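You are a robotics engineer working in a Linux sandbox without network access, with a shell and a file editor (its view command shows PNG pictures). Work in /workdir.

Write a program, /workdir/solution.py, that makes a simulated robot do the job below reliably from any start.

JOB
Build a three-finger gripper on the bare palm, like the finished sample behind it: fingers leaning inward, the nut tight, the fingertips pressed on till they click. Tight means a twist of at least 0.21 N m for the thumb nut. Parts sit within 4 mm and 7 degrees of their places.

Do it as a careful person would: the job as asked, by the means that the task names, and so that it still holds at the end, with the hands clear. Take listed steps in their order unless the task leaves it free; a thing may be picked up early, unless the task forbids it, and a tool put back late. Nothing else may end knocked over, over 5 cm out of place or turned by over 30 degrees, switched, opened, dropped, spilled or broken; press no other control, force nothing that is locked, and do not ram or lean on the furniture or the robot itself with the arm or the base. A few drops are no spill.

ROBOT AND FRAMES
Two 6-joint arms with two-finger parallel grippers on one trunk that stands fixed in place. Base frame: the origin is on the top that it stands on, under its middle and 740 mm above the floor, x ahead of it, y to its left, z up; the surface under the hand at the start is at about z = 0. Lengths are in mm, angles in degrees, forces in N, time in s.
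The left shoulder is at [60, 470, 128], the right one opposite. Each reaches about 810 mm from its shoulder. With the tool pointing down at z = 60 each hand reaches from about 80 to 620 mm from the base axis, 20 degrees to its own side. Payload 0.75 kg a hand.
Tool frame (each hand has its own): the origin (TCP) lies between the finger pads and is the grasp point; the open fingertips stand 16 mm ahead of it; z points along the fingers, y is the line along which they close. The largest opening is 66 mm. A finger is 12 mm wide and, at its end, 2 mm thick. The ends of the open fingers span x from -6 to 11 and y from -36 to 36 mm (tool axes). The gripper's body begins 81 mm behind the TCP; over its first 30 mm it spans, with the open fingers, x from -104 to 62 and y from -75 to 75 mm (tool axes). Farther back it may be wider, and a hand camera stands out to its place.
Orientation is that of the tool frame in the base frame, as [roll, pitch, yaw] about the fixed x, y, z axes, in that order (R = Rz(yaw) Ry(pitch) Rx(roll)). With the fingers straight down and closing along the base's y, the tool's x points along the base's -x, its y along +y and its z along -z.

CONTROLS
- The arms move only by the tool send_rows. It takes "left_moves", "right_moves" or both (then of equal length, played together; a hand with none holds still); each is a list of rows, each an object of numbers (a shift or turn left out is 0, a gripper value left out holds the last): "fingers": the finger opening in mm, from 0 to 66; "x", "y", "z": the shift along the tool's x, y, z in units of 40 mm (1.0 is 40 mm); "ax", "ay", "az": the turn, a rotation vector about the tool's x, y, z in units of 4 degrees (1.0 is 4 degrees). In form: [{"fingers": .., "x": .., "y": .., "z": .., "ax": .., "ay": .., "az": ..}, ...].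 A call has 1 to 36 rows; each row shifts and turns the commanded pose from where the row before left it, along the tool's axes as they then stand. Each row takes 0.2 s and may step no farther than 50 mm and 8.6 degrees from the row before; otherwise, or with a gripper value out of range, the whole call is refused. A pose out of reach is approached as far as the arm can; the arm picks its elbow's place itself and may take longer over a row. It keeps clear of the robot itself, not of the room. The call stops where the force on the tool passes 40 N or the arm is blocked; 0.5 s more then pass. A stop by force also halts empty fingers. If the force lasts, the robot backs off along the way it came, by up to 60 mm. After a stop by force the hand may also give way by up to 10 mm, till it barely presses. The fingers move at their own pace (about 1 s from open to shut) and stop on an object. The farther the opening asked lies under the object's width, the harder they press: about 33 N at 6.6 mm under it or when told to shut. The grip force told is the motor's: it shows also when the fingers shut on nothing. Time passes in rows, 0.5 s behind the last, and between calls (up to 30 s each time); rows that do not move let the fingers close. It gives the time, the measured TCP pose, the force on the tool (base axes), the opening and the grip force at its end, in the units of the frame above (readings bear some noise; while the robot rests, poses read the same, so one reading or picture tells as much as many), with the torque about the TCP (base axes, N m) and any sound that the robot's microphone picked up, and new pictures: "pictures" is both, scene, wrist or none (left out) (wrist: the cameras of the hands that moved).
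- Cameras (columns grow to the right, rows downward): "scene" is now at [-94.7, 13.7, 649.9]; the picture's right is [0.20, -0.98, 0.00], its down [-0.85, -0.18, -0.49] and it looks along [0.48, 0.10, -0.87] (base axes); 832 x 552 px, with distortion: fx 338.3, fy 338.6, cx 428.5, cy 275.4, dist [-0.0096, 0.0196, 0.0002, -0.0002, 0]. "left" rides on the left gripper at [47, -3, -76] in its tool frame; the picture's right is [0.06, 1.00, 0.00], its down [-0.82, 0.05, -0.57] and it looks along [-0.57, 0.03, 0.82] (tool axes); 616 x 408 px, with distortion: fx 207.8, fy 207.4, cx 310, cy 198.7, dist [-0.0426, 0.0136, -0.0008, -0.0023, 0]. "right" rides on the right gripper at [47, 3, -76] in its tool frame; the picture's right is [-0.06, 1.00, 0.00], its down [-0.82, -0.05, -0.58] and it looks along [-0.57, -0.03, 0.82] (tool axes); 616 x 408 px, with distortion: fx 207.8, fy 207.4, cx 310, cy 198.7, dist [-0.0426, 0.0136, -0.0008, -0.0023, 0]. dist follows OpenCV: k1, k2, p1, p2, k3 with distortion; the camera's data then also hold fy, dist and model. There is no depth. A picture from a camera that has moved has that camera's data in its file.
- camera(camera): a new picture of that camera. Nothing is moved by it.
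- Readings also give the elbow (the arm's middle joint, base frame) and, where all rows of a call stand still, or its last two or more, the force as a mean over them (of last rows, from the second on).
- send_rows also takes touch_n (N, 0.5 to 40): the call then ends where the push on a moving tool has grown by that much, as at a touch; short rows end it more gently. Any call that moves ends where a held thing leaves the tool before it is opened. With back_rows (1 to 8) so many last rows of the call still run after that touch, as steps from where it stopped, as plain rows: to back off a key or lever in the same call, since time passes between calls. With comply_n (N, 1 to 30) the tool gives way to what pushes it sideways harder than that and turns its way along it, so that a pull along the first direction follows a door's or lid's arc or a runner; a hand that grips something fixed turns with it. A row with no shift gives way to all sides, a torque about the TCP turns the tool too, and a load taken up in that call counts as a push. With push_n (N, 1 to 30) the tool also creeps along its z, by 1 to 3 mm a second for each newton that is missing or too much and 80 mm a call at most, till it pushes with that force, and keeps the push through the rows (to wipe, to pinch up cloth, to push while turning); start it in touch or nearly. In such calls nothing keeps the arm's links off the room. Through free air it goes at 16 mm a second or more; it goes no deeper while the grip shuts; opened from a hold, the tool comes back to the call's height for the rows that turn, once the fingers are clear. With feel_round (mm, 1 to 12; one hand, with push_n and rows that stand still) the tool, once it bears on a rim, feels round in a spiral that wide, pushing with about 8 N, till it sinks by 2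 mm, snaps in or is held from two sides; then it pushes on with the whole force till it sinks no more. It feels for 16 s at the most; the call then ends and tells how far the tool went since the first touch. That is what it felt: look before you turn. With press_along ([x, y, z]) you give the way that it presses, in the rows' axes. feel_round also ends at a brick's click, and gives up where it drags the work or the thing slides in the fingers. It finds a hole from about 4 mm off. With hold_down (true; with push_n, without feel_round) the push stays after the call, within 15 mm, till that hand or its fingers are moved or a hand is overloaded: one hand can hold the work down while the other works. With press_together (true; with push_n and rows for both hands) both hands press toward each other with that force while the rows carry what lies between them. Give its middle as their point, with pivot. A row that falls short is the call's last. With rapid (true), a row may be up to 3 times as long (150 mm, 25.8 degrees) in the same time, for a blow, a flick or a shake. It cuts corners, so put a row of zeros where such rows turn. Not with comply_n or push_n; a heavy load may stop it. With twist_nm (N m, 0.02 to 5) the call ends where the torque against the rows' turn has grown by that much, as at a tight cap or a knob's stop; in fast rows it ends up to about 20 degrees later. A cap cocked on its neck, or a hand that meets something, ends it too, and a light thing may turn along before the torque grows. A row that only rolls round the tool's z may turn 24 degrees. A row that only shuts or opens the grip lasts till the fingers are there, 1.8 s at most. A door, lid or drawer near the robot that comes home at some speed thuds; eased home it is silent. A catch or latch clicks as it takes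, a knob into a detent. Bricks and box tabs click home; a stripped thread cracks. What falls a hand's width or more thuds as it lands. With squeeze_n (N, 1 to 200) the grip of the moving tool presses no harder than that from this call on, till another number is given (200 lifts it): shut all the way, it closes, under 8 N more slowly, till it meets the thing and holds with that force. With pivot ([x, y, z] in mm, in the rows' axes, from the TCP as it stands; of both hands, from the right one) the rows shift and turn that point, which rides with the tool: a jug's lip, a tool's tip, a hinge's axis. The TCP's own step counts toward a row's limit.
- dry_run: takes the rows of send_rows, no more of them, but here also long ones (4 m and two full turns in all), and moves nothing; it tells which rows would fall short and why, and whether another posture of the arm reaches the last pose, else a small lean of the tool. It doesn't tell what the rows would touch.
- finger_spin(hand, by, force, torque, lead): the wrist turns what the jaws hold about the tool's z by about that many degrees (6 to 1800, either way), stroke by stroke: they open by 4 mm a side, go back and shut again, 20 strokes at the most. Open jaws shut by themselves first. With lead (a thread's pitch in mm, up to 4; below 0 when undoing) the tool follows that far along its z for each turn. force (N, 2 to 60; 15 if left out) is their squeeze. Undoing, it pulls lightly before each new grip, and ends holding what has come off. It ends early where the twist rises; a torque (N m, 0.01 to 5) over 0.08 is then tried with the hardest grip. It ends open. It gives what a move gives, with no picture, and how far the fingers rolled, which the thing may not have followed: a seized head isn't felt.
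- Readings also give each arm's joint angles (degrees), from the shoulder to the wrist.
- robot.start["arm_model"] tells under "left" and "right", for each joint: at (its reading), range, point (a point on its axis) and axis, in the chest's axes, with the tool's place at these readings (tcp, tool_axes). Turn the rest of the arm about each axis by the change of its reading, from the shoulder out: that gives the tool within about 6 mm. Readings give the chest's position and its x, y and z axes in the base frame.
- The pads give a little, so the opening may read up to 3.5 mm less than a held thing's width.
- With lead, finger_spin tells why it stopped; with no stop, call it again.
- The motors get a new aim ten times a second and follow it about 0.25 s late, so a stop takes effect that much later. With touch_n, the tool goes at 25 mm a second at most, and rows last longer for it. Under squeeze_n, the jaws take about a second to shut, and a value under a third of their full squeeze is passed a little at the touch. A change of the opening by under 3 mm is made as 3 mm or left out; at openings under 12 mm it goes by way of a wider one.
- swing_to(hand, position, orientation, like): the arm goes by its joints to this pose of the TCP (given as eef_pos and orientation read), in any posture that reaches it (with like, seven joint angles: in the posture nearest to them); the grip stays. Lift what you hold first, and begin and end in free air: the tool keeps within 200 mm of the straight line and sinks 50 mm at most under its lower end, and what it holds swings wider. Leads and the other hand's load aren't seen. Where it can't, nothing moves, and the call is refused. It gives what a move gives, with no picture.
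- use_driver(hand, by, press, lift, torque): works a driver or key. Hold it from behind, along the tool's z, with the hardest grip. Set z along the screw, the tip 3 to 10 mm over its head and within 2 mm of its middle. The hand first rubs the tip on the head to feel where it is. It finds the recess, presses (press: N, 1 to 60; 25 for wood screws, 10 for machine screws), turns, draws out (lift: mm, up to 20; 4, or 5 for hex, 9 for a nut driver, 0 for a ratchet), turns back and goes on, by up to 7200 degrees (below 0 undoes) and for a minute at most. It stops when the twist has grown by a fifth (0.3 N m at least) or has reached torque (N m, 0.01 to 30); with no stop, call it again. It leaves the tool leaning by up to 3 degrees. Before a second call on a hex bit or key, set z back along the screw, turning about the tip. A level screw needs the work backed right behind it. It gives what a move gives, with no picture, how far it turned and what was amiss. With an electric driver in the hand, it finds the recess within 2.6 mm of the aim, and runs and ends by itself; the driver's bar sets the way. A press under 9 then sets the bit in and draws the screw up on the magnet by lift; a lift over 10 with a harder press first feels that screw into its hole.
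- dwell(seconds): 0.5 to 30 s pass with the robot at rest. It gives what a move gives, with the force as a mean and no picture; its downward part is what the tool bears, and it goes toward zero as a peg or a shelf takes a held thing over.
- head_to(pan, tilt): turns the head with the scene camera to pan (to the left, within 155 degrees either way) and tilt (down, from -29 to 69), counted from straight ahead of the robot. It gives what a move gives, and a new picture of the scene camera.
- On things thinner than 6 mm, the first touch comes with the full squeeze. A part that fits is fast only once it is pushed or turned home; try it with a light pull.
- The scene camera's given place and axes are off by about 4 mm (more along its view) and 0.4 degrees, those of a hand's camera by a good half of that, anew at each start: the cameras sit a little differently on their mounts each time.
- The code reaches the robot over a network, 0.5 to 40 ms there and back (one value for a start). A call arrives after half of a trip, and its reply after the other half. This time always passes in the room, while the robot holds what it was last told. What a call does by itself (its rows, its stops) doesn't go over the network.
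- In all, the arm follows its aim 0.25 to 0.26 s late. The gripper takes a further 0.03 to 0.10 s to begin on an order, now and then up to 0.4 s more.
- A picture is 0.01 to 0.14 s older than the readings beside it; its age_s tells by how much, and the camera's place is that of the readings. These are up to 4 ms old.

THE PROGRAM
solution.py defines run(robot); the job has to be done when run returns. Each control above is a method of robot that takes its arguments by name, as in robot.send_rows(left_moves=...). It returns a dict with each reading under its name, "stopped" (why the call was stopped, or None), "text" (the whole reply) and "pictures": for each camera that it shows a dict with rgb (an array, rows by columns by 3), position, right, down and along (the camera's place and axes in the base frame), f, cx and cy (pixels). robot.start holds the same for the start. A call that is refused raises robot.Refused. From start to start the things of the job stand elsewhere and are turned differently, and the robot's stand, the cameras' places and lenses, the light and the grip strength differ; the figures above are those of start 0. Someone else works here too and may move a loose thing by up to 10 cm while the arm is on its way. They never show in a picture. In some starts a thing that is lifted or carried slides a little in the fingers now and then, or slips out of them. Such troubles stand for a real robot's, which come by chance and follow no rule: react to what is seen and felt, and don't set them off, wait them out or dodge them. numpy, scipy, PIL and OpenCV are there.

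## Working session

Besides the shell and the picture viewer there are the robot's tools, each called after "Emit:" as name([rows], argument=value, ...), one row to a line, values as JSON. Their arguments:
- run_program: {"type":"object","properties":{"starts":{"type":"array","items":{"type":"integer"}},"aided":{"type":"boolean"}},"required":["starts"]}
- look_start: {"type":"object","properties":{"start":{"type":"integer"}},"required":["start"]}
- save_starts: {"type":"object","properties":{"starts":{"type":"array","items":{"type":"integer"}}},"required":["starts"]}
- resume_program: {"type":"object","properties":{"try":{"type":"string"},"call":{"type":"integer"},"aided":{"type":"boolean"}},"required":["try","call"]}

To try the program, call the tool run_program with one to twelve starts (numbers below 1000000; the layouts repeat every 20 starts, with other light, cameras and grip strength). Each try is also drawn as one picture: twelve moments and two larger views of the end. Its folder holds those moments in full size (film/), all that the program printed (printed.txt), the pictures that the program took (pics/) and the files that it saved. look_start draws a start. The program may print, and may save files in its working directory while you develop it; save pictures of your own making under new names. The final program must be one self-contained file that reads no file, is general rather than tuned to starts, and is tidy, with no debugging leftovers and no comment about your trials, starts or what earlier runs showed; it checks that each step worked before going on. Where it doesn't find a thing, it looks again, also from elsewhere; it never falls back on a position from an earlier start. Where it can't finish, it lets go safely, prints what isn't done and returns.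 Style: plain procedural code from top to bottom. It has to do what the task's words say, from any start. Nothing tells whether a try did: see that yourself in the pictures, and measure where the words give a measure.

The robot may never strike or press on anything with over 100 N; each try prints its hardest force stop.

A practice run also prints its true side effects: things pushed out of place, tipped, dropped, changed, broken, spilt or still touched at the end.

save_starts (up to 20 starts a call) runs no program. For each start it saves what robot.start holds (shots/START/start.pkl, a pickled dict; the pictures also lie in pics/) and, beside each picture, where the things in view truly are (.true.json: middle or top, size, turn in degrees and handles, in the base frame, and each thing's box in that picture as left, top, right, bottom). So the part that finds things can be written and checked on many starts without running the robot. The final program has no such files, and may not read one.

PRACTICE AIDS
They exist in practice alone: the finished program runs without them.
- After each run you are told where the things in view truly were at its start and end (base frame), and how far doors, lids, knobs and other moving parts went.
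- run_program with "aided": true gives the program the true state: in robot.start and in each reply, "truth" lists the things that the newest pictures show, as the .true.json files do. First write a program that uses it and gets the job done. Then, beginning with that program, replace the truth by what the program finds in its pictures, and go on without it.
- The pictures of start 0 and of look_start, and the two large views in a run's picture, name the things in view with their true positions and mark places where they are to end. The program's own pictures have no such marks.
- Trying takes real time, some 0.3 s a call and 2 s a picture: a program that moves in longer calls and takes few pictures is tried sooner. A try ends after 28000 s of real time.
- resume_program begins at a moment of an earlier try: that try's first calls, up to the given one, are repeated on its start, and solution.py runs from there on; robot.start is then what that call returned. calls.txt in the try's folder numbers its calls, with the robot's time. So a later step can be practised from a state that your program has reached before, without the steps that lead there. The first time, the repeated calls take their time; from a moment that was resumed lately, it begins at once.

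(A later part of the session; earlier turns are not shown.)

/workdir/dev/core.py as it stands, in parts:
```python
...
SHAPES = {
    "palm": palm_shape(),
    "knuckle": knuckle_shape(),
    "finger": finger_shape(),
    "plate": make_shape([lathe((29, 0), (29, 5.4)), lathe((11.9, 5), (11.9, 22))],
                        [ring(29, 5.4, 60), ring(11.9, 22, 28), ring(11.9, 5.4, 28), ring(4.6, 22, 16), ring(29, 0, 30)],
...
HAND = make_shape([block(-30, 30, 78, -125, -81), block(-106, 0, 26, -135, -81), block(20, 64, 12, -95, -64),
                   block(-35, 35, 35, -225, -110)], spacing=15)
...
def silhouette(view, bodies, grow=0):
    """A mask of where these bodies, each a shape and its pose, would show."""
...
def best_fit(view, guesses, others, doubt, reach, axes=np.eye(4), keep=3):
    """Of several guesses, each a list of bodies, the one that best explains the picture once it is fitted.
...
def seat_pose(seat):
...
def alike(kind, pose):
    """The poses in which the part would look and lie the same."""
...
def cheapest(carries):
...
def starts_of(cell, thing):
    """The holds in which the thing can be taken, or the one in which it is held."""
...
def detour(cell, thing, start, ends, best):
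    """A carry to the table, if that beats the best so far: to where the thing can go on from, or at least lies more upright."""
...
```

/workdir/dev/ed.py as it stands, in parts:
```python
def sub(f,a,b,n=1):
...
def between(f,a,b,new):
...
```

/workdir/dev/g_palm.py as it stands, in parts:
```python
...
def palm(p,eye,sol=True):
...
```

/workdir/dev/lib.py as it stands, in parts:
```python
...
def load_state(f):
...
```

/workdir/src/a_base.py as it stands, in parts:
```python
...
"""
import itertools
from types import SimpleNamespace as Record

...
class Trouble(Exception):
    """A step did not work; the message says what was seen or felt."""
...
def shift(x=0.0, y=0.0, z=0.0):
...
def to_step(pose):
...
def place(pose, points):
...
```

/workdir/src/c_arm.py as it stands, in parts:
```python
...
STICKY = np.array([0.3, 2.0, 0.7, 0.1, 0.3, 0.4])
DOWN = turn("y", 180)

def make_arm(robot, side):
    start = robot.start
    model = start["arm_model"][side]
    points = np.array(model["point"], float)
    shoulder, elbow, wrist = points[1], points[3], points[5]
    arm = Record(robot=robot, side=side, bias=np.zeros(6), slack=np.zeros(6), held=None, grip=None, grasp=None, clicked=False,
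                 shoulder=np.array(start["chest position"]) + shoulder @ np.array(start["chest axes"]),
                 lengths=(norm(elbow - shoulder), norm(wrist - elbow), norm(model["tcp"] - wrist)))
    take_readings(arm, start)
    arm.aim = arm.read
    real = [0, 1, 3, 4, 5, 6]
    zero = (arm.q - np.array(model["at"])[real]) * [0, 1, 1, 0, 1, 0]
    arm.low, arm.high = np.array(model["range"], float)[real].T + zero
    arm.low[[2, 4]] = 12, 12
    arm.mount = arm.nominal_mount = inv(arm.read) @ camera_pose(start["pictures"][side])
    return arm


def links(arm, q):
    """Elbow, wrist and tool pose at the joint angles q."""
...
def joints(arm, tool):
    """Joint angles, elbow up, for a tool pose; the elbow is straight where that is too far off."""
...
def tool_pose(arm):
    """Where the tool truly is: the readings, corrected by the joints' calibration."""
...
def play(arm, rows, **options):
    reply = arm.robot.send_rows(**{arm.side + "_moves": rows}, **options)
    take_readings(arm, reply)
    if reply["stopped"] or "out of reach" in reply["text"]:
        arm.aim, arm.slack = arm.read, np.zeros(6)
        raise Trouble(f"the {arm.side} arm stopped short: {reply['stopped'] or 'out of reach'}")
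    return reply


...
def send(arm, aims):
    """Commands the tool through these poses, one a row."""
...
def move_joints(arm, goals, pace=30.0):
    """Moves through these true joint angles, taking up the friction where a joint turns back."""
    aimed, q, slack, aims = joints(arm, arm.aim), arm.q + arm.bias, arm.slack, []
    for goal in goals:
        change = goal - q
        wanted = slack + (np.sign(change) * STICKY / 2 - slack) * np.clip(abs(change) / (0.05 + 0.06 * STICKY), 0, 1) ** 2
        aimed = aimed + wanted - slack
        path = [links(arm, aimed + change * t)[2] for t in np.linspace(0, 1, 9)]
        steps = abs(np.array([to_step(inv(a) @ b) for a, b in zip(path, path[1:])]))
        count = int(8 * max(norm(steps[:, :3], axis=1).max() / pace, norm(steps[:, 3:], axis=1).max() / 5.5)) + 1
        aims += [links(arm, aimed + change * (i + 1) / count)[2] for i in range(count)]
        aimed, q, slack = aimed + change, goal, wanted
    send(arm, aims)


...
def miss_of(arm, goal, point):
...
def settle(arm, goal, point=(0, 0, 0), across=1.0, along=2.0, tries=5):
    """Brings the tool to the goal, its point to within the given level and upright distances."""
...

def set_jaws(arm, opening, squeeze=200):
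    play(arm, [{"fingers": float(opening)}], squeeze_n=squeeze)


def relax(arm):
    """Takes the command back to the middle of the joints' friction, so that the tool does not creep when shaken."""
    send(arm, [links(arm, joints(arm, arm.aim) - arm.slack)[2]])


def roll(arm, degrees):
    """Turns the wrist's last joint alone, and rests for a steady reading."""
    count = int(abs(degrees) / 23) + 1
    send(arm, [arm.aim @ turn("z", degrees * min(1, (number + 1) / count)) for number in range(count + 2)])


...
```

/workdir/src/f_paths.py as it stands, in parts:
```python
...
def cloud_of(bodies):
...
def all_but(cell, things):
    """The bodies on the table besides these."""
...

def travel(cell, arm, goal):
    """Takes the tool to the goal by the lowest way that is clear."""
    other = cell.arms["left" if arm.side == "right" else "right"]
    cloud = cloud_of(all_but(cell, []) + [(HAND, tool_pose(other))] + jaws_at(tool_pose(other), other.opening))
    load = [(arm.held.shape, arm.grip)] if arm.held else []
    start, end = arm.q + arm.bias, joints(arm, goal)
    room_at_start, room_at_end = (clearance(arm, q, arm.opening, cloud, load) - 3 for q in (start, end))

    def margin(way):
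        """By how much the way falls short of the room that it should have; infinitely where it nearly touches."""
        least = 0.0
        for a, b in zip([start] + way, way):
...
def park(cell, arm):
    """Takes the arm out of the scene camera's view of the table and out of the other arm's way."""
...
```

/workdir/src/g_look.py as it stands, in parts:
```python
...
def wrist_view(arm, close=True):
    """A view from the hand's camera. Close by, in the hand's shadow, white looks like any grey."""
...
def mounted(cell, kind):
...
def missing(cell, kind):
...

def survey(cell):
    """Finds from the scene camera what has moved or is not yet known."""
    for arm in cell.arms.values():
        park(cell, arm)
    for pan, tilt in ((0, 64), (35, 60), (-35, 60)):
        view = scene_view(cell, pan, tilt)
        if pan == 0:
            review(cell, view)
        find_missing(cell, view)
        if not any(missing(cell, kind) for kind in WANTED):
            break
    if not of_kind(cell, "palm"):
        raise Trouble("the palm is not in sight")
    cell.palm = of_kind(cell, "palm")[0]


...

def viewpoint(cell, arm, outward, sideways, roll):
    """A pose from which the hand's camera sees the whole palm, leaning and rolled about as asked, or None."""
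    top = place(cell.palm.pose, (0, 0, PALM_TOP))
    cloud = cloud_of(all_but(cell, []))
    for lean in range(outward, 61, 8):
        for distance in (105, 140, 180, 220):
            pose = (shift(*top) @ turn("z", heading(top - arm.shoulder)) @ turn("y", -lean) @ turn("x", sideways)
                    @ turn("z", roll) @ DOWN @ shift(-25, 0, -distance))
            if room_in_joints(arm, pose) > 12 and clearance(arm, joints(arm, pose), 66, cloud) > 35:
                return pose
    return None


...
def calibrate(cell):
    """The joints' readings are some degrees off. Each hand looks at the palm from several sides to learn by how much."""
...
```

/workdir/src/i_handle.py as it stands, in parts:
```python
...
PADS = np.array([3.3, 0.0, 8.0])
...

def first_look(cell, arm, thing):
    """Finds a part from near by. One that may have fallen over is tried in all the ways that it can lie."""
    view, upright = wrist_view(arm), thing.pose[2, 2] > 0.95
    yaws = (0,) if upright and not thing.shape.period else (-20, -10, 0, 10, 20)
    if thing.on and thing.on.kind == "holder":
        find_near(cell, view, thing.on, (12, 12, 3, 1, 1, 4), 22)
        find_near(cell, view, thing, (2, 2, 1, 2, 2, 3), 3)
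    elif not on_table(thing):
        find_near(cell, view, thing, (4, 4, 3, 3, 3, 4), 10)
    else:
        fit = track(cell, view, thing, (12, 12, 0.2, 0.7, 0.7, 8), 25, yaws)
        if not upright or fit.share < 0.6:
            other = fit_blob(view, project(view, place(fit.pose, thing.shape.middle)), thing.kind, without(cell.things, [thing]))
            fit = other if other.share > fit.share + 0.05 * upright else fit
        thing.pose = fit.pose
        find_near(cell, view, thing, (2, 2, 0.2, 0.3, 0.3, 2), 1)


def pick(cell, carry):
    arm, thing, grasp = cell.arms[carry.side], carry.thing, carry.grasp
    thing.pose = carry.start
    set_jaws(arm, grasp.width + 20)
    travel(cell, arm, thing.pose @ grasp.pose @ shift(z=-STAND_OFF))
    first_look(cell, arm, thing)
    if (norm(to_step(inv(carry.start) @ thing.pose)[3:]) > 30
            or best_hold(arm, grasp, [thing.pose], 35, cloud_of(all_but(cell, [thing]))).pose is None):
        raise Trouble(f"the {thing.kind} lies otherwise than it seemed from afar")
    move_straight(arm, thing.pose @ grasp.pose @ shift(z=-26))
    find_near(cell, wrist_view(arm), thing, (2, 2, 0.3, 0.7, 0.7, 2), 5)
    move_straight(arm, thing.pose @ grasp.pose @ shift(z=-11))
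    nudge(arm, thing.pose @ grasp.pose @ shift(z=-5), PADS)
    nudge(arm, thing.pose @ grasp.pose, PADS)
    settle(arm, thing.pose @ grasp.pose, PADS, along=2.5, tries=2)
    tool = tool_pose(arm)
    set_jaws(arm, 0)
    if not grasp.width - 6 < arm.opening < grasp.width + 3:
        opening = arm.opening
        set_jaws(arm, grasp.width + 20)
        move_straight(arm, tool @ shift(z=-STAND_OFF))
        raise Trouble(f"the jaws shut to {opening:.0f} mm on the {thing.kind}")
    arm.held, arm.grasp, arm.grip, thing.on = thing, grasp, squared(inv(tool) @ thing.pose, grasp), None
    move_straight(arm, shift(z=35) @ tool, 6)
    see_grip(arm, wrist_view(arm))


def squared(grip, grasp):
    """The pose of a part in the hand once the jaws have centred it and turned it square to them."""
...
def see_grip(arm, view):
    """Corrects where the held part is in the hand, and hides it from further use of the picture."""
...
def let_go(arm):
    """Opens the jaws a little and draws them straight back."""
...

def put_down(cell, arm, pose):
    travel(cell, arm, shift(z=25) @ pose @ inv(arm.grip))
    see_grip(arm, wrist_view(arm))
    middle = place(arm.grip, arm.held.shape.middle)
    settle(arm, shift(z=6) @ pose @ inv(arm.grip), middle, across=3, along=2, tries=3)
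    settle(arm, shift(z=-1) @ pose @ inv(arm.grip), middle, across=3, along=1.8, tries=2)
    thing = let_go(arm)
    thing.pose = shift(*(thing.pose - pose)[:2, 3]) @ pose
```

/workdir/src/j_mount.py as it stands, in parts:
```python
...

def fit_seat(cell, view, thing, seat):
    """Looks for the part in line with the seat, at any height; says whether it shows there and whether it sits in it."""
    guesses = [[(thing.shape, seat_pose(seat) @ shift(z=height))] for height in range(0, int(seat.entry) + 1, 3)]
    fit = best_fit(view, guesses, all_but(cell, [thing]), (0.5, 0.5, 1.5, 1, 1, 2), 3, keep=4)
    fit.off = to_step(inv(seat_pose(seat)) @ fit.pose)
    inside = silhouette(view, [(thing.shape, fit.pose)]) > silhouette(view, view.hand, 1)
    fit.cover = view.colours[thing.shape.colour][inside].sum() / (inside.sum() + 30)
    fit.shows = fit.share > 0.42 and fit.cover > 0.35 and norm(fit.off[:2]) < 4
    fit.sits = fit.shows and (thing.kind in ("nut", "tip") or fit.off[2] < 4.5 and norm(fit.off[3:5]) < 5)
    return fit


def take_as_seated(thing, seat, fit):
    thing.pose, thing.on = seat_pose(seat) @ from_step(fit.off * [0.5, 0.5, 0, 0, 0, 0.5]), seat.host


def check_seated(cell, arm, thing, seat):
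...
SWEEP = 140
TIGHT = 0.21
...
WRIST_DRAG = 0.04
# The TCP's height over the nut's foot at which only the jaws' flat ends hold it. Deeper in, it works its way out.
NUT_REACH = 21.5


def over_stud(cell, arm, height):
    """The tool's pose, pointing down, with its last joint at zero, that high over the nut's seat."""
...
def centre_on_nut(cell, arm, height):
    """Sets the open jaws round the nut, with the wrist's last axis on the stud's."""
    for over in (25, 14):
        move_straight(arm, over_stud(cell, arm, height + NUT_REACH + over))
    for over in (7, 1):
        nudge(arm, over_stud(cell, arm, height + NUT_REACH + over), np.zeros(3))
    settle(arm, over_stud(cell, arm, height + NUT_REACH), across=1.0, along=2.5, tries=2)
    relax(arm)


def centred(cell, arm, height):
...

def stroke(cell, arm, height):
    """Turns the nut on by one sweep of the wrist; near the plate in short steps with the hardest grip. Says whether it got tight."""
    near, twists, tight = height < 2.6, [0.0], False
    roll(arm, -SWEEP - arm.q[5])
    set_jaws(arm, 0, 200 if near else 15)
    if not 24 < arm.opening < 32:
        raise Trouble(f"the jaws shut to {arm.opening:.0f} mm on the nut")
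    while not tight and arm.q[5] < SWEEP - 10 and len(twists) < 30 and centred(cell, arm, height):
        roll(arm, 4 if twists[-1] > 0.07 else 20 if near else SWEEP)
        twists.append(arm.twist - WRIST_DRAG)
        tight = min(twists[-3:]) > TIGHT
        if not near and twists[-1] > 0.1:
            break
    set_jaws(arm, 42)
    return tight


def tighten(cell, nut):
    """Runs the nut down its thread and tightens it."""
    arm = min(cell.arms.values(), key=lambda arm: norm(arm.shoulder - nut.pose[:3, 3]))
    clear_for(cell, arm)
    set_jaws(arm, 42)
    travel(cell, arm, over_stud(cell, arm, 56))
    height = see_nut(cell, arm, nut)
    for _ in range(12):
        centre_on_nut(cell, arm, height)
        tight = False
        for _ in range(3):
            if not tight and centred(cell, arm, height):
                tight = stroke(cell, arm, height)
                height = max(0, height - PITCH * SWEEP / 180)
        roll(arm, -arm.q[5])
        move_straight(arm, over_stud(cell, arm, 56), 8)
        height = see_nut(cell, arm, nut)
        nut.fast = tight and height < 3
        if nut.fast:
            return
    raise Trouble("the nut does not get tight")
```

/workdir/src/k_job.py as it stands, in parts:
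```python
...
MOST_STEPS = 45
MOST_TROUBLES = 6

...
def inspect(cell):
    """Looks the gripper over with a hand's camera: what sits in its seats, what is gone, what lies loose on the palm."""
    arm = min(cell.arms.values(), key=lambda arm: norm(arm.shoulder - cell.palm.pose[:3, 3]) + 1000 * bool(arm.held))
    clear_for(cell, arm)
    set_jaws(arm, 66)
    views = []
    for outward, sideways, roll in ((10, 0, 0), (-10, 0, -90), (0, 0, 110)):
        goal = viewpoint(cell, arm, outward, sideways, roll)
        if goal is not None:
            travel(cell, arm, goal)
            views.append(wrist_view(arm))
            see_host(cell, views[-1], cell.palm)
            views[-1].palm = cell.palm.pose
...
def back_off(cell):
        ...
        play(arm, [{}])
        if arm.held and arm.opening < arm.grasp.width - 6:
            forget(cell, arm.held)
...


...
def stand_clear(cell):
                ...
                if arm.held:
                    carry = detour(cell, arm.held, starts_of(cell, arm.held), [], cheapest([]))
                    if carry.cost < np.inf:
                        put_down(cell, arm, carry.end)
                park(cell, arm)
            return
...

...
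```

```bash
cd /workdir && export OMP_NUM_THREADS=1 OPENBLAS_NUM_THREADS=1 && PYTHONPATH=dev python3 - <<'E'
from ed import *
sub('src/c_arm.py','''    if reply["stopped"] or "out of reach" in reply["text"]:
        arm.aim, arm.slack = arm.read, np.zeros(6)
        raise Trouble(f"the {arm.side} arm stopped short: {reply['stopped'] or 'out of reach'}")
''','''    if reply["stopped"]:
        arm.aim, arm.slack = arm.read, np.zeros(6)
        raise Trouble(f"the {arm.side} arm {reply['stopped']}")
''')
sub('src/c_arm.py','''    aimed, q, slack, aims = joints(arm, arm.aim), arm.q + arm.bias, arm.slack, []
''','''    aimed, slack, aims = joints(arm, arm.aim), arm.slack, []
    q = aimed + arm.bias - np.clip(aimed - arm.q, -MOST_LAG, MOST_LAG)
''')
sub('src/c_arm.py','''DOWN = turn''','''# A joint that trails its command by more than this is held back, and the rest of the lag is given up.
MOST_LAG = 5.0
DOWN = turn''')
between('src/c_arm.py','def relax(','def roll(','''def shift_command(arm, change):
    """Changes what the joints are told while their friction, or the work, keeps them where they are."""
    send(arm, [links(arm, joints(arm, arm.aim) + change)[2]])
    arm.slack = np.zeros(6)


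''')
sub('src/j_mount.py','''    relax(arm)
''','''    shift_command(arm, -arm.slack)
''')
sub('src/j_mount.py','''    """Sets the open jaws round the nut, with the wrist's last axis on the stud's."""''',
'''    """Sets the open jaws round the nut, with the wrist's last axis on the stud's and no joint about to slip."""''')
sub('src/j_mount.py','''NUT_REACH = 21.5
''','''NUT_REACH = 21.5
# Told to shoulder and elbow, this bears down on the nut with some newtons, which keeps the palm from turning along.
BEAR_DOWN = np.array([0, 1.5, 0.65, 0, 0, 0])
''')
between('src/j_mount.py','def stroke(','def tighten(','''def stroke(cell, arm, height):
    """Turns the nut on by one sweep of the wrist, near the plate in short steps. Says whether it got tight."""
    near, twists, tight = height < 3, [0.0], False
    roll(arm, -SWEEP - arm.q[5])
    set_jaws(arm, 0)
    if not 24 < arm.opening < 32:
        raise Trouble(f"the jaws shut to {arm.opening:.0f} mm on the nut")
    shift_command(arm, BEAR_DOWN)
    while not tight and arm.q[5] < SWEEP - 10 and len(twists) < 30 and centred(cell, arm, height):
        roll(arm, 4 if twists[-1] > 0.07 else min(20 if near else 70, SWEEP - arm.q[5]))
        twists.append(arm.twist - WRIST_DRAG)
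        tight = min(twists[-3:]) > TIGHT
    shift_command(arm, -BEAR_DOWN)
    set_jaws(arm, 42)
    return tight


''')
sub('src/c_arm.py','''def set_jaws(arm, opening, squeeze=200):
    play(arm, [{"fingers": float(opening)}], squeeze_n=squeeze)''','''def set_jaws(arm, opening):
    play(arm, [{"fingers": float(opening)}])''')
between('src/j_mount.py','def fit_seat(','def take_as_seated','''def fit_seat(cell, view, thing, seat):
    """Looks for the part in its seat, else at any height over it; says whether it shows there and whether it sits in it."""
    for heights in ([0], range(0, int(seat.entry) + 1, 3)):
        guesses = [[(thing.shape, seat_pose(seat) @ shift(z=height))] for height in heights]
        fit = best_fit(view, guesses, all_but(cell, [thing]), (0.5, 0.5, 1.5, 1, 1, 2), 3, keep=4)
        fit.off = to_step(inv(seat_pose(seat)) @ fit.pose)
        inside = silhouette(view, [(thing.shape, fit.pose)]) > silhouette(view, view.hand, 1)
        fit.cover = view.colours[thing.shape.colour][inside].sum() / (inside.sum() + 30)
        fit.shows = fit.share > 0.42 and fit.cover > 0.25 and norm(fit.off[:2]) < 4
        fit.sits = fit.shows and (thing.kind in ("nut", "tip") or fit.off[2] < 4.5 and norm(fit.off[3:5]) < 5)
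        if fit.sits and fit.share > 0.68:
            break
    return fit


''')
sub('src/f_paths.py','''def travel(cell, arm, goal):
    """Takes the tool to the goal by the lowest way that is clear."""''','''def travel(cell, arm, goal, unseen=()):
    """Takes the tool to the goal by the lowest way that is clear of the known things and of the unseen bodies."""''')
sub('src/f_paths.py','cloud_of(all_but(cell, []) + [(HAND, tool_pose(other))] +','cloud_of(all_but(cell, []) + [*unseen, (HAND, tool_pose(other))] +')
sub('src/g_look.py','def viewpoint(cell, arm, outward, sideways, roll):','def viewpoint(cell, arm, outward, sideways, roll, unseen=()):')
sub('src/g_look.py','''    cloud = cloud_of(all_but(cell, []))
    for lean''','''    cloud = cloud_of([*all_but(cell, []), *unseen])
    for lean''')
sub('src/k_job.py','''    views = []
    for outward, sideways, roll in ((10, 0, 0), (-10, 0, -90), (0, 0, 110)):
        goal = viewpoint(cell, arm, outward, sideways, roll)
        if goal is not None:
            travel(cell, arm, goal)
''','''    views, lost = [], missing(cell, "finger") or missing(cell, "tip")
    unseen = [(SHAPES["sample"], cell.palm.pose @ shift(z=-40))] if lost and mounted(cell, "nut") else []
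    for outward, sideways, roll in ((10, 0, 0), (-10, 0, -90), (0, 0, 110)):
        goal = viewpoint(cell, arm, outward, sideways, roll, unseen)
        if goal is not None:
            travel(cell, arm, goal, unseen)
''')
sub('src/k_job.py','''    park(cell, arm)


def back_off''','''    park(cell, arm)


def back_off''')
sub('src/k_job.py','if arm.held and arm.opening < arm.grasp.width - 6:','if arm.held and abs(arm.opening - arm.grasp.width) > 6:')
sub('src/k_job.py','''    survey(cell)
    if not cell.calibrated:
        calibrate(cell)
''','''    survey(cell)
    if not cell.calibrated:
        calibrate(cell)
    for arm in cell.arms.values():
        arm.mishaps += 1
        if arm.held and arm.mishaps > 2:
            lay_down(cell, arm)
            park(cell, arm)
''')
sub('src/k_job.py','''                    carry = detour(cell, arm.held, starts_of(cell, arm.held), [], cheapest([]))
                    if carry.cost < np.inf:
                        put_down(cell, arm, carry.end)
''','''                    lay_down(cell, arm)
''')
sub('src/c_arm.py','''    arm = Record(robot=robot, side=side, bias=np.zeros(6), slack=np.zeros(6), held=None, grip=None, grasp=None, clicked=False,
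''','''    arm = Record(robot=robot, side=side, bias=np.zeros(6), slack=np.zeros(6), clicked=False,
                 held=None, grip=None, grasp=None, mishaps=0,
''')
sub('src/i_handle.py','''    first_look(cell, arm, thing)
    if (norm(to_step(inv(carry.start) @ thing.pose)[3:]) > 30
''','''    first_look(cell, arm, thing)
    thing.pose = min(alike(thing.kind, thing.pose), key=lambda pose: norm(to_step(inv(carry.start) @ pose)[3:]))
    if (norm(to_step(inv(carry.start) @ thing.pose)[3:]) > 30
''')
sub('src/i_handle.py','''    tool = tool_pose(arm)
    set_jaws(arm, 0)
''','''    if norm(miss_of(arm, thing.pose @ grasp.pose, PADS)[:3]) > 8:
        raise Trouble(f"the {arm.side} hand does not get to the {thing.kind}")
    tool = tool_pose(arm)
    set_jaws(arm, 0)
''')
sub('src/i_handle.py','''    arm.held, arm.grasp, arm.grip, thing.on = thing, grasp, squared(inv(tool) @ thing.pose, grasp), None
''','''    arm.held, arm.grasp, arm.grip, arm.mishaps = thing, grasp, squared(inv(tool) @ thing.pose, grasp), 0
    thing.on = None
''')
between('src/i_handle.py','def put_down(',None,'''def put_down(cell, arm, pose):
    travel(cell, arm, shift(z=25) @ pose @ inv(arm.grip))
    with contextlib.suppress(Trouble):
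        see_grip(arm, wrist_view(arm))
    middle = place(arm.grip, arm.held.shape.middle)
    settle(arm, shift(z=6) @ pose @ inv(arm.grip), middle, across=3, along=2, tries=3)
    settle(arm, shift(z=-1) @ pose @ inv(arm.grip), middle, across=3, along=1.8, tries=2)
    thing = let_go(arm)
    thing.pose = shift(*(thing.pose - pose)[:2, 3]) @ pose


def lay_down(cell, arm):
    """Puts what the hand holds on a free spot of the table."""
    carry = detour(cell, arm.held, starts_of(cell, arm.held), [], cheapest([]))
    if carry.cost == np.inf:
        raise Trouble(f"there is no place for the {arm.held.kind}")
    put_down(cell, arm, carry.end)
''')
sub('src/a_base.py','import itertools\n','import contextlib\nimport itertools\n')
sub('src/k_job.py','MOST_TROUBLES = 6','MOST_TROUBLES = 8')
E
dev/core.sh; cd dev; cat > t_s.py <<'E'
from lib import *
d='../runs/019_start119/'
cell=load_state(d+'state351.pkl'); arm=cell.arms['left']
f=[f for f in sorted(glob.glob(d+'pics/*_left.png'))]
import os
# the picture of call 378: find by scene picture order
names=sorted(os.listdir(d+'pics')); print([n for n in names if n.endswith('scene.png')])
E
python3 t_s.py
```

```text
['000_scene.png', '006_scene.png', '022_scene.png', '426_scene.png', '427_scene.png', '428_scene.png', '438_scene.png', '439_scene.png', '440_scene.png', '643_scene.png']
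```

```bash
cd /workdir && ls src dev && cat dev/mk.sh && wc -l src/*.py && cat src/k_job.py
```

```text
dev:
cal1.pkl
cal1.py
cal2.py
core.py
core.sh
ed.py
fitgeo.py
g_fi.py
g_fi2.py
g_jaw.py
g_kn.py
g_palm.py
g_rd.py
geo.py
keep
kin.py
lib.py
mk.sh
mkx.py
mont.py
mounts.pkl
plot.py
rel.py
sum.py
t118.py
t_cal.py
t_close.py
t_k.py
t_m.py
t_m2.py
t_plan.py
t_s.py
t_scene.py
t_sends.py
x_all.py
x_cal.py
x_common.py
x_ident.py
x_kn.py
x_nut.py
x_nut2.py
x_servo.py
x_trace.py
xhead.py

src:
a_base.py
b_shapes.py
c_arm.py
d_vision.py
e_search.py
f_paths.py
g_look.py
g_seats.py
h_grasps.py
i_handle.py
j_mount.py
k_job.py
#!/bin/bash
# usage: [STATE=runs/x/stateN.pkl] mk.sh files...  (core sources + experiment -> solution.py)
cd /workdir; cat src/[a-y]_*.py "$@" > solution.py
if [ -n "$STATE" ]; then echo "import base64; _STATE = pickle.loads(base64.b64decode('$(base64 -w0 $STATE)'))" >> solution.py; fi
python3 -m py_compile solution.py && wc -l solution.py
   70 src/a_base.py
  144 src/b_shapes.py
  178 src/c_arm.py
  236 src/d_vision.py
  114 src/e_search.py
   98 src/f_paths.py
  181 src/g_look.py
   28 src/g_seats.py
  160 src/h_grasps.py
  115 src/i_handle.py
  267 src/j_mount.py
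  157 src/k_job.py
 1748 total


# ---------------------------------------------------------------- the job

MOST_STEPS = 45
MOST_TROUBLES = 8


def make_cell(robot):
    cell = Record(robot=robot, arms={side: make_arm(robot, side) for side in ("left", "right")}, scene_error=np.eye(4))
    cell.things = [make_thing("mast", np.eye(4))] + [make_thing("base", shift(*arm.shoulder[:2])) for arm in cell.arms.values()]
    cell.palm, cell.calibrated, cell.refuted = None, False, {kind: [] for kind in WANTED}
    return cell


def carry_one(cell, kind):
    """Mounts one part of that kind, or brings one nearer to being mounted. Fingers that lie need the most room and go first."""
    things = held_parts(cell) or [thing for thing in loose(cell, kind) if kind == "finger" and not thing.on] or loose(cell, kind)
    if not things:
        raise Trouble(f"no loose {kind} is in sight")
    carry = plan(cell, things, open_seats(cell, things[0].kind))
    arm = cell.arms[carry.side]
    clear_for(cell, arm)
    if not arm.held:
        pick(cell, carry)
    if carry.seat:
        mount(cell, carry)
    else:
        put_down(cell, arm, carry.end)


def next_step(cell):
    """Does the first thing that is not yet done. Returns False when there is none."""
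    for kind in ORDER:
        for thing in mounted(cell, kind):
            if kind in ("nut", "tip") and not thing.fast and not held_parts(cell):
                (tighten if kind == "nut" else press_home)(cell, thing)
                return True
        if open_seats(cell, kind):
            carry_one(cell, kind)
            return True
    return False


def inspect(cell):
    """Looks the gripper over with a hand's camera: what sits in its seats, what is gone, what lies loose on the palm."""
    arm = min(cell.arms.values(), key=lambda arm: norm(arm.shoulder - cell.palm.pose[:3, 3]) + 1000 * bool(arm.held))
    clear_for(cell, arm)
    set_jaws(arm, 66)
    views, lost = [], missing(cell, "finger") or missing(cell, "tip")
    unseen = [(SHAPES["sample"], cell.palm.pose @ shift(z=-40))] if lost and mounted(cell, "nut") else []
    for outward, sideways, roll in ((10, 0, 0), (-10, 0, -90), (0, 0, 110)):
        goal = viewpoint(cell, arm, outward, sideways, roll, unseen)
        if goal is not None:
            travel(cell, arm, goal, unseen)
            views.append(wrist_view(arm))
            see_host(cell, views[-1], cell.palm)
            views[-1].palm = cell.palm.pose
    for view in views:
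        change = cell.palm.pose @ inv(view.palm)
        view.pose, view.back, view.hand = change @ view.pose, view.back @ inv(change), moved(view.hand, change)
    for kind in ORDER if views else ():
        for thing in mounted(cell, kind):
            seat = Record(host=thing.on, offset=inv(thing.on.pose) @ thing.pose, entry=12)
            bare = len(with_load(cell, thing)) == 1 and not (kind in ("knuckle", "plate") and mounted(cell, "nut"))
            if bare and not (kind == "nut" and thing.fast) and not any(fit_seat(cell, view, thing, seat).sits for view in views):
                forget(cell, thing)
        for seat in open_seats(cell, kind) if missing(cell, kind) else ():
            thing = make_thing(kind, None)
            fit = max((fit_seat(cell, view, thing, seat) for view in views), key=lambda fit: fit.shows + fit.share)
            if fit.shows and fit.share > 0.55 and missing(cell, kind):
                cell.things.append(thing)
                thing.pose = fit.pose
                if fit.sits:
                    take_as_seated(thing, seat, fit)
        for view in views if kind != "plate" else ():
            found = search(view, kind, without(cell.things, [cell.palm]), missing(cell, kind), PALM_TOP) if missing(cell, kind) else []
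            cell.things += [thing for thing in found if norm((middle_of(thing) - middle_of(cell.palm))[:2]) < 75]
    park(cell, arm)


def back_off(cell):
    """Gets both hands away from the work; what is still held stays held."""
    for arm in cell.arms.values():
        play(arm, [{}])
        if arm.held and abs(arm.opening - arm.grasp.width) > 6:
            forget(cell, arm.held)
            arm.held = None
        if not arm.held and 4 < arm.opening < 38:
            set_jaws(arm, arm.opening + 10)
        if tool_pose(arm)[2, 3] < 230:
            move_joints(arm, [raised(arm, arm.q + arm.bias, 45)], 8)


def take_stock(cell):
    """Finds out where everything is, at the start and after a trouble."""
    back_off(cell)
    survey(cell)
    if not cell.calibrated:
        calibrate(cell)
    for arm in cell.arms.values():
        arm.mishaps += 1
        if arm.held and arm.mishaps > 2:
            lay_down(cell, arm)
            park(cell, arm)
    if any(missing(cell, kind) for kind in ORDER):
        inspect(cell)
        look_around(cell)


def build(cell):
    """Works through the job, taking stock anew after each trouble."""
    troubles, upset = 0, True
    for _ in range(MOST_STEPS):
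        try:
            if upset:
                take_stock(cell)
                upset = False
            if not next_step(cell):
                inspect(cell)
                if not next_step(cell):
                    return
        except (Trouble, cell.robot.Refused) as trouble:
            print("Trouble:", trouble)
            troubles, upset = troubles + 1, True
            if troubles > MOST_TROUBLES:
                return


def stand_clear(cell):
    """Puts on the table what is still held and takes both hands away."""
    for _ in range(3):
        try:
            back_off(cell)
            for arm in sorted(cell.arms.values(), key=lambda arm: bool(arm.held)):
                if arm.held:
                    lay_down(cell, arm)
                park(cell, arm)
            return
        except (Trouble, cell.robot.Refused) as trouble:
            print("Trouble:", trouble)


def report(cell):
    undone = []
    for kind in ORDER:
        done = [thing for thing in mounted(cell, kind) if thing.fast or kind not in ("nut", "tip")] if cell.palm else []
        if len(done) < WANTED[kind]:
            undone.append(f"{kind} ({len(done)} of {WANTED[kind]} done)")
    print("Not done: " + ", ".join(undone) if undone else "The gripper is built.")


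def run(robot):
    cell = make_cell(robot)
    build(cell)
    stand_clear(cell)
    report(cell)
```

```bash
cd /workdir && cat src/a_base.py src/c_arm.py
```

```text
"""Builds the three-finger gripper on the bare palm: knuckles, clamp plate, nut, fingers, tips.

Lengths are in mm, angles in degrees, forces in N. A pose is a 4 x 4 matrix, in the base frame
unless its name says otherwise. A part's frame has its origin at the middle of its foot, z up and,
once it is mounted, x pointing away from the palm's stud.
"""
import contextlib
import itertools
from types import SimpleNamespace as Record

import cv2
import numpy as np
from numpy.linalg import inv, norm
from scipy.optimize import least_squares, lsq_linear
from scipy.spatial import ConvexHull
from scipy.spatial.transform import Rotation


class Trouble(Exception):
    """A step did not work; the message says what was seen or felt."""


# ---------------------------------------------------------------- poses

UP = np.array([0.0, 0.0, 1.0])


def shift(x=0.0, y=0.0, z=0.0):
    pose = np.eye(4)
    pose[:3, 3] = x, y, z
    return pose


def turn(axis, degrees):
    i, j = {"x": (1, 2), "y": (2, 0), "z": (0, 1)}[axis]
    pose = np.eye(4)
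    pose[i, i] = pose[j, j] = np.cos(np.radians(degrees))
    pose[j, i] = np.sin(np.radians(degrees))
    pose[i, j] = -pose[j, i]
    return pose


def from_step(step):
    """The pose given by a shift and a rotation vector."""
    pose = shift(*step[:3])
    pose[:3, :3] = cv2.Rodrigues(np.radians(np.asarray(step[3:], float)))[0]
    return pose


def to_step(pose):
    return np.r_[pose[:3, 3], Rotation.from_matrix(pose[:3, :3]).as_rotvec(degrees=True)]


def place(pose, points):
    return np.asarray(points, float) @ pose[:3, :3].T + pose[:3, 3]


def angle_between(a, b):
    return np.degrees(np.arccos(np.clip(a @ b / (norm(a) * norm(b)), -1, 1)))


def heading(vector):
    return np.degrees(np.arctan2(vector[1], vector[0]))


def levelled(pose):
    """The nearest pose that stands upright on the table."""
    return shift(*pose[:2, 3]) @ turn("z", heading(pose[:2, 0]))


# ---------------------------------------------------------------- arms

# Width of the band in which a joint's friction holds it against its motor, shoulder to wrist.
STICKY = np.array([0.3, 2.0, 0.7, 0.1, 0.3, 0.4])
# A joint that trails its command by more than this is held back, and the rest of the lag is given up.
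MOST_LAG = 5.0
DOWN = turn("y", 180)


def make_arm(robot, side):
    start = robot.start
    model = start["arm_model"][side]
    points = np.array(model["point"], float)
    shoulder, elbow, wrist = points[1], points[3], points[5]
    arm = Record(robot=robot, side=side, bias=np.zeros(6), slack=np.zeros(6), clicked=False,
                 held=None, grip=None, grasp=None, mishaps=0,
                 shoulder=np.array(start["chest position"]) + shoulder @ np.array(start["chest axes"]),
                 lengths=(norm(elbow - shoulder), norm(wrist - elbow), norm(model["tcp"] - wrist)))
    take_readings(arm, start)
    arm.aim = arm.read
    real = [0, 1, 3, 4, 5, 6]
    zero = (arm.q - np.array(model["at"])[real]) * [0, 1, 1, 0, 1, 0]
    arm.low, arm.high = np.array(model["range"], float)[real].T + zero
    arm.low[[2, 4]] = 12, 12
    arm.mount = arm.nominal_mount = inv(arm.read) @ camera_pose(start["pictures"][side])
    return arm


def links(arm, q):
    """Elbow, wrist and tool pose at the joint angles q."""
    elbow = shift(*arm.shoulder) @ turn("z", q[0]) @ turn("y", q[1]) @ shift(z=arm.lengths[0])
    wrist = elbow @ turn("y", q[2]) @ shift(z=arm.lengths[1])
    tool = wrist @ turn("z", q[3]) @ turn("y", q[4]) @ turn("z", q[5]) @ shift(z=arm.lengths[2])
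    return elbow[:3, 3], wrist[:3, 3], tool


def joints(arm, tool):
    """Joint angles, elbow up, for a tool pose; the elbow is straight where that is too far off."""
    upper, fore, hand = arm.lengths
    reach = tool[:3, 3] - hand * tool[:3, 2] - arm.shoulder
    bend = np.arccos(np.clip((reach @ reach - upper ** 2 - fore ** 2) / (2 * upper * fore), -1, 1))
    lean = np.arctan2(norm(reach[:2]), reach[2]) - np.arctan2(fore * np.sin(bend), upper + fore * np.cos(bend))
    rest = (turn("z", heading(reach)) @ turn("y", np.degrees(lean + bend))).T @ tool
    pitch = np.arccos(np.clip(rest[2, 2], -1, 1))
    return np.r_[heading(reach), np.degrees([lean, bend]), heading(rest[:2, 2]), np.degrees(pitch),
                 heading((-rest[2, 0], rest[2, 1]))]


def room_in_joints(arm, tool):
    """How far the nearest joint is from its end at that tool pose."""
    q = joints(arm, tool)
    return min((q - arm.low).min(), (arm.high - q).min())


def tool_pose(arm):
    """Where the tool truly is: the readings, corrected by the joints' calibration."""
    return links(arm, arm.q + arm.bias)[2]


def take_readings(arm, reply):
    arm.read = shift(*reply[arm.side + "_eef_pos"])
    arm.read[:3, :3] = Rotation.from_euler("xyz", reply[arm.side + "_orientation"], degrees=True).as_matrix()
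    arm.q = joints(arm, arm.read)
    arm.opening = reply[arm.side + "_opening"]
    arm.force = np.array(reply[arm.side + "_contact_force"])
    arm.twist = -np.array(reply[arm.side + "_moment"]) @ arm.read[:3, 2]
    arm.clicked = arm.clicked or any(sound in str(reply.get("heard")) for sound in ("snap", "click"))


def play(arm, rows, **options):
    reply = arm.robot.send_rows(**{arm.side + "_moves": rows}, **options)
    take_readings(arm, reply)
    if reply["stopped"]:
        arm.aim, arm.slack = arm.read, np.zeros(6)
        raise Trouble(f"the {arm.side} arm {reply['stopped']}")
    return reply


def row_to(arm, aim):
    """The row that takes the command to this pose."""
    step, arm.aim = to_step(inv(arm.aim) @ aim) / [40, 40, 40, 4, 4, 4], aim
    return {name: value for name, value in zip(("x", "y", "z", "ax", "ay", "az"), step.tolist()) if abs(value) > 1e-9}


def send(arm, aims):
    """Commands the tool through these poses, one a row."""
    for first in range(0, len(aims), 36):
        before, aimed = arm.q, joints(arm, arm.aim)
        play(arm, [row_to(arm, aim) for aim in aims[first:first + 36]])
        arm.slack = np.clip(arm.slack + joints(arm, arm.aim) - aimed - (arm.q - before), -STICKY / 2, STICKY / 2)


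def move_joints(arm, goals, pace=30.0):
    """Moves through these true joint angles, taking up the friction where a joint turns back."""
    aimed, slack, aims = joints(arm, arm.aim), arm.slack, []
    q = aimed + arm.bias - np.clip(aimed - arm.q, -MOST_LAG, MOST_LAG)
    for goal in goals:
        change = goal - q
        wanted = slack + (np.sign(change) * STICKY / 2 - slack) * np.clip(abs(change) / (0.05 + 0.06 * STICKY), 0, 1) ** 2
        aimed = aimed + wanted - slack
        path = [links(arm, aimed + change * t)[2] for t in np.linspace(0, 1, 9)]
        steps = abs(np.array([to_step(inv(a) @ b) for a, b in zip(path, path[1:])]))
        count = int(8 * max(norm(steps[:, :3], axis=1).max() / pace, norm(steps[:, 3:], axis=1).max() / 5.5)) + 1
        aims += [links(arm, aimed + change * (i + 1) / count)[2] for i in range(count)]
        aimed, q, slack = aimed + change, goal, wanted
    send(arm, aims)


def move_straight(arm, goal, pace=15.0):
    now = tool_pose(arm)
    step = to_step(inv(now) @ goal)
    count = int(norm(step[:3]) / 25) + 1
    move_joints(arm, [joints(arm, now @ from_step(step * (i + 1) / count)) for i in range(count)], pace)


def joint_rates(arm, point):
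    """How a point of the tool (given in its frame) shifts and the tool turns, per degree of each joint."""
    now, rates = tool_pose(arm), []
    for step in 0.01 * np.eye(6):
        then = links(arm, arm.q + arm.bias + step)[2]
        rates.append(np.r_[place(then, point) - place(now, point), to_step(then @ inv(now))[3:]] * 100)
    return np.array(rates).T


def miss_of(arm, goal, point):
    now = tool_pose(arm)
    return np.r_[place(goal, point) - place(now, point), to_step(goal @ inv(now))[3:]]


def nudge(arm, goal, point):
    """A small move toward the goal, as exact as can be for the point's level place.

    A joint that turns back stops at an uncertain angle, so it does that only where the others can't make up for it.
    """
    weights = np.array([4, 4, 1.2, 2, 2, 2.5])
    rates, miss = joint_rates(arm, point) * weights[:, None], miss_of(arm, goal, point) * weights
    best = None
    for back in itertools.product((False, True), repeat=3):
        free = np.r_[back, True, True, True]
        low, high = np.where(free | (arm.slack < 0), -np.inf, 0), np.where(free | (arm.slack >= 0), np.inf, 0)
        solution = lsq_linear(rates, miss, (low, high), "bvls")
        cost = 2 * solution.cost + np.dot(back, (3, 14, 10))
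        if best is None or cost < best.cost:
            best = Record(cost=cost, change=solution.x)
    move_joints(arm, [arm.q + arm.bias + best.change], 8)


def settle(arm, goal, point=(0, 0, 0), across=1.0, along=2.0, tries=5):
    """Brings the tool to the goal, its point to within the given level and upright distances."""
    if norm(miss_of(arm, goal, point)) > 14:
        move_straight(arm, goal)
    for _ in range(tries):
        miss = miss_of(arm, goal, point)
        if norm(miss[:2]) < across and abs(miss[2]) < along and norm(miss[3:]) < 1.5 + across / 2:
            break
        nudge(arm, goal, point)


def set_jaws(arm, opening):
    play(arm, [{"fingers": float(opening)}])


def shift_command(arm, change):
    """Changes what the joints are told while their friction, or the work, keeps them where they are."""
    send(arm, [links(arm, joints(arm, arm.aim) + change)[2]])
    arm.slack = np.zeros(6)


def roll(arm, degrees):
    """Turns the wrist's last joint alone, and rests for a steady reading."""
    count = int(abs(degrees) / 23) + 1
    send(arm, [arm.aim @ turn("z", degrees * min(1, (number + 1) / count)) for number in range(count + 2)])


def camera_pose(picture):
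    pose = shift(*picture["position"])
    pose[:3, :3] = Rotation.from_matrix(np.c_[picture["right"], picture["down"], picture["along"]]).as_matrix()
    return pose
```

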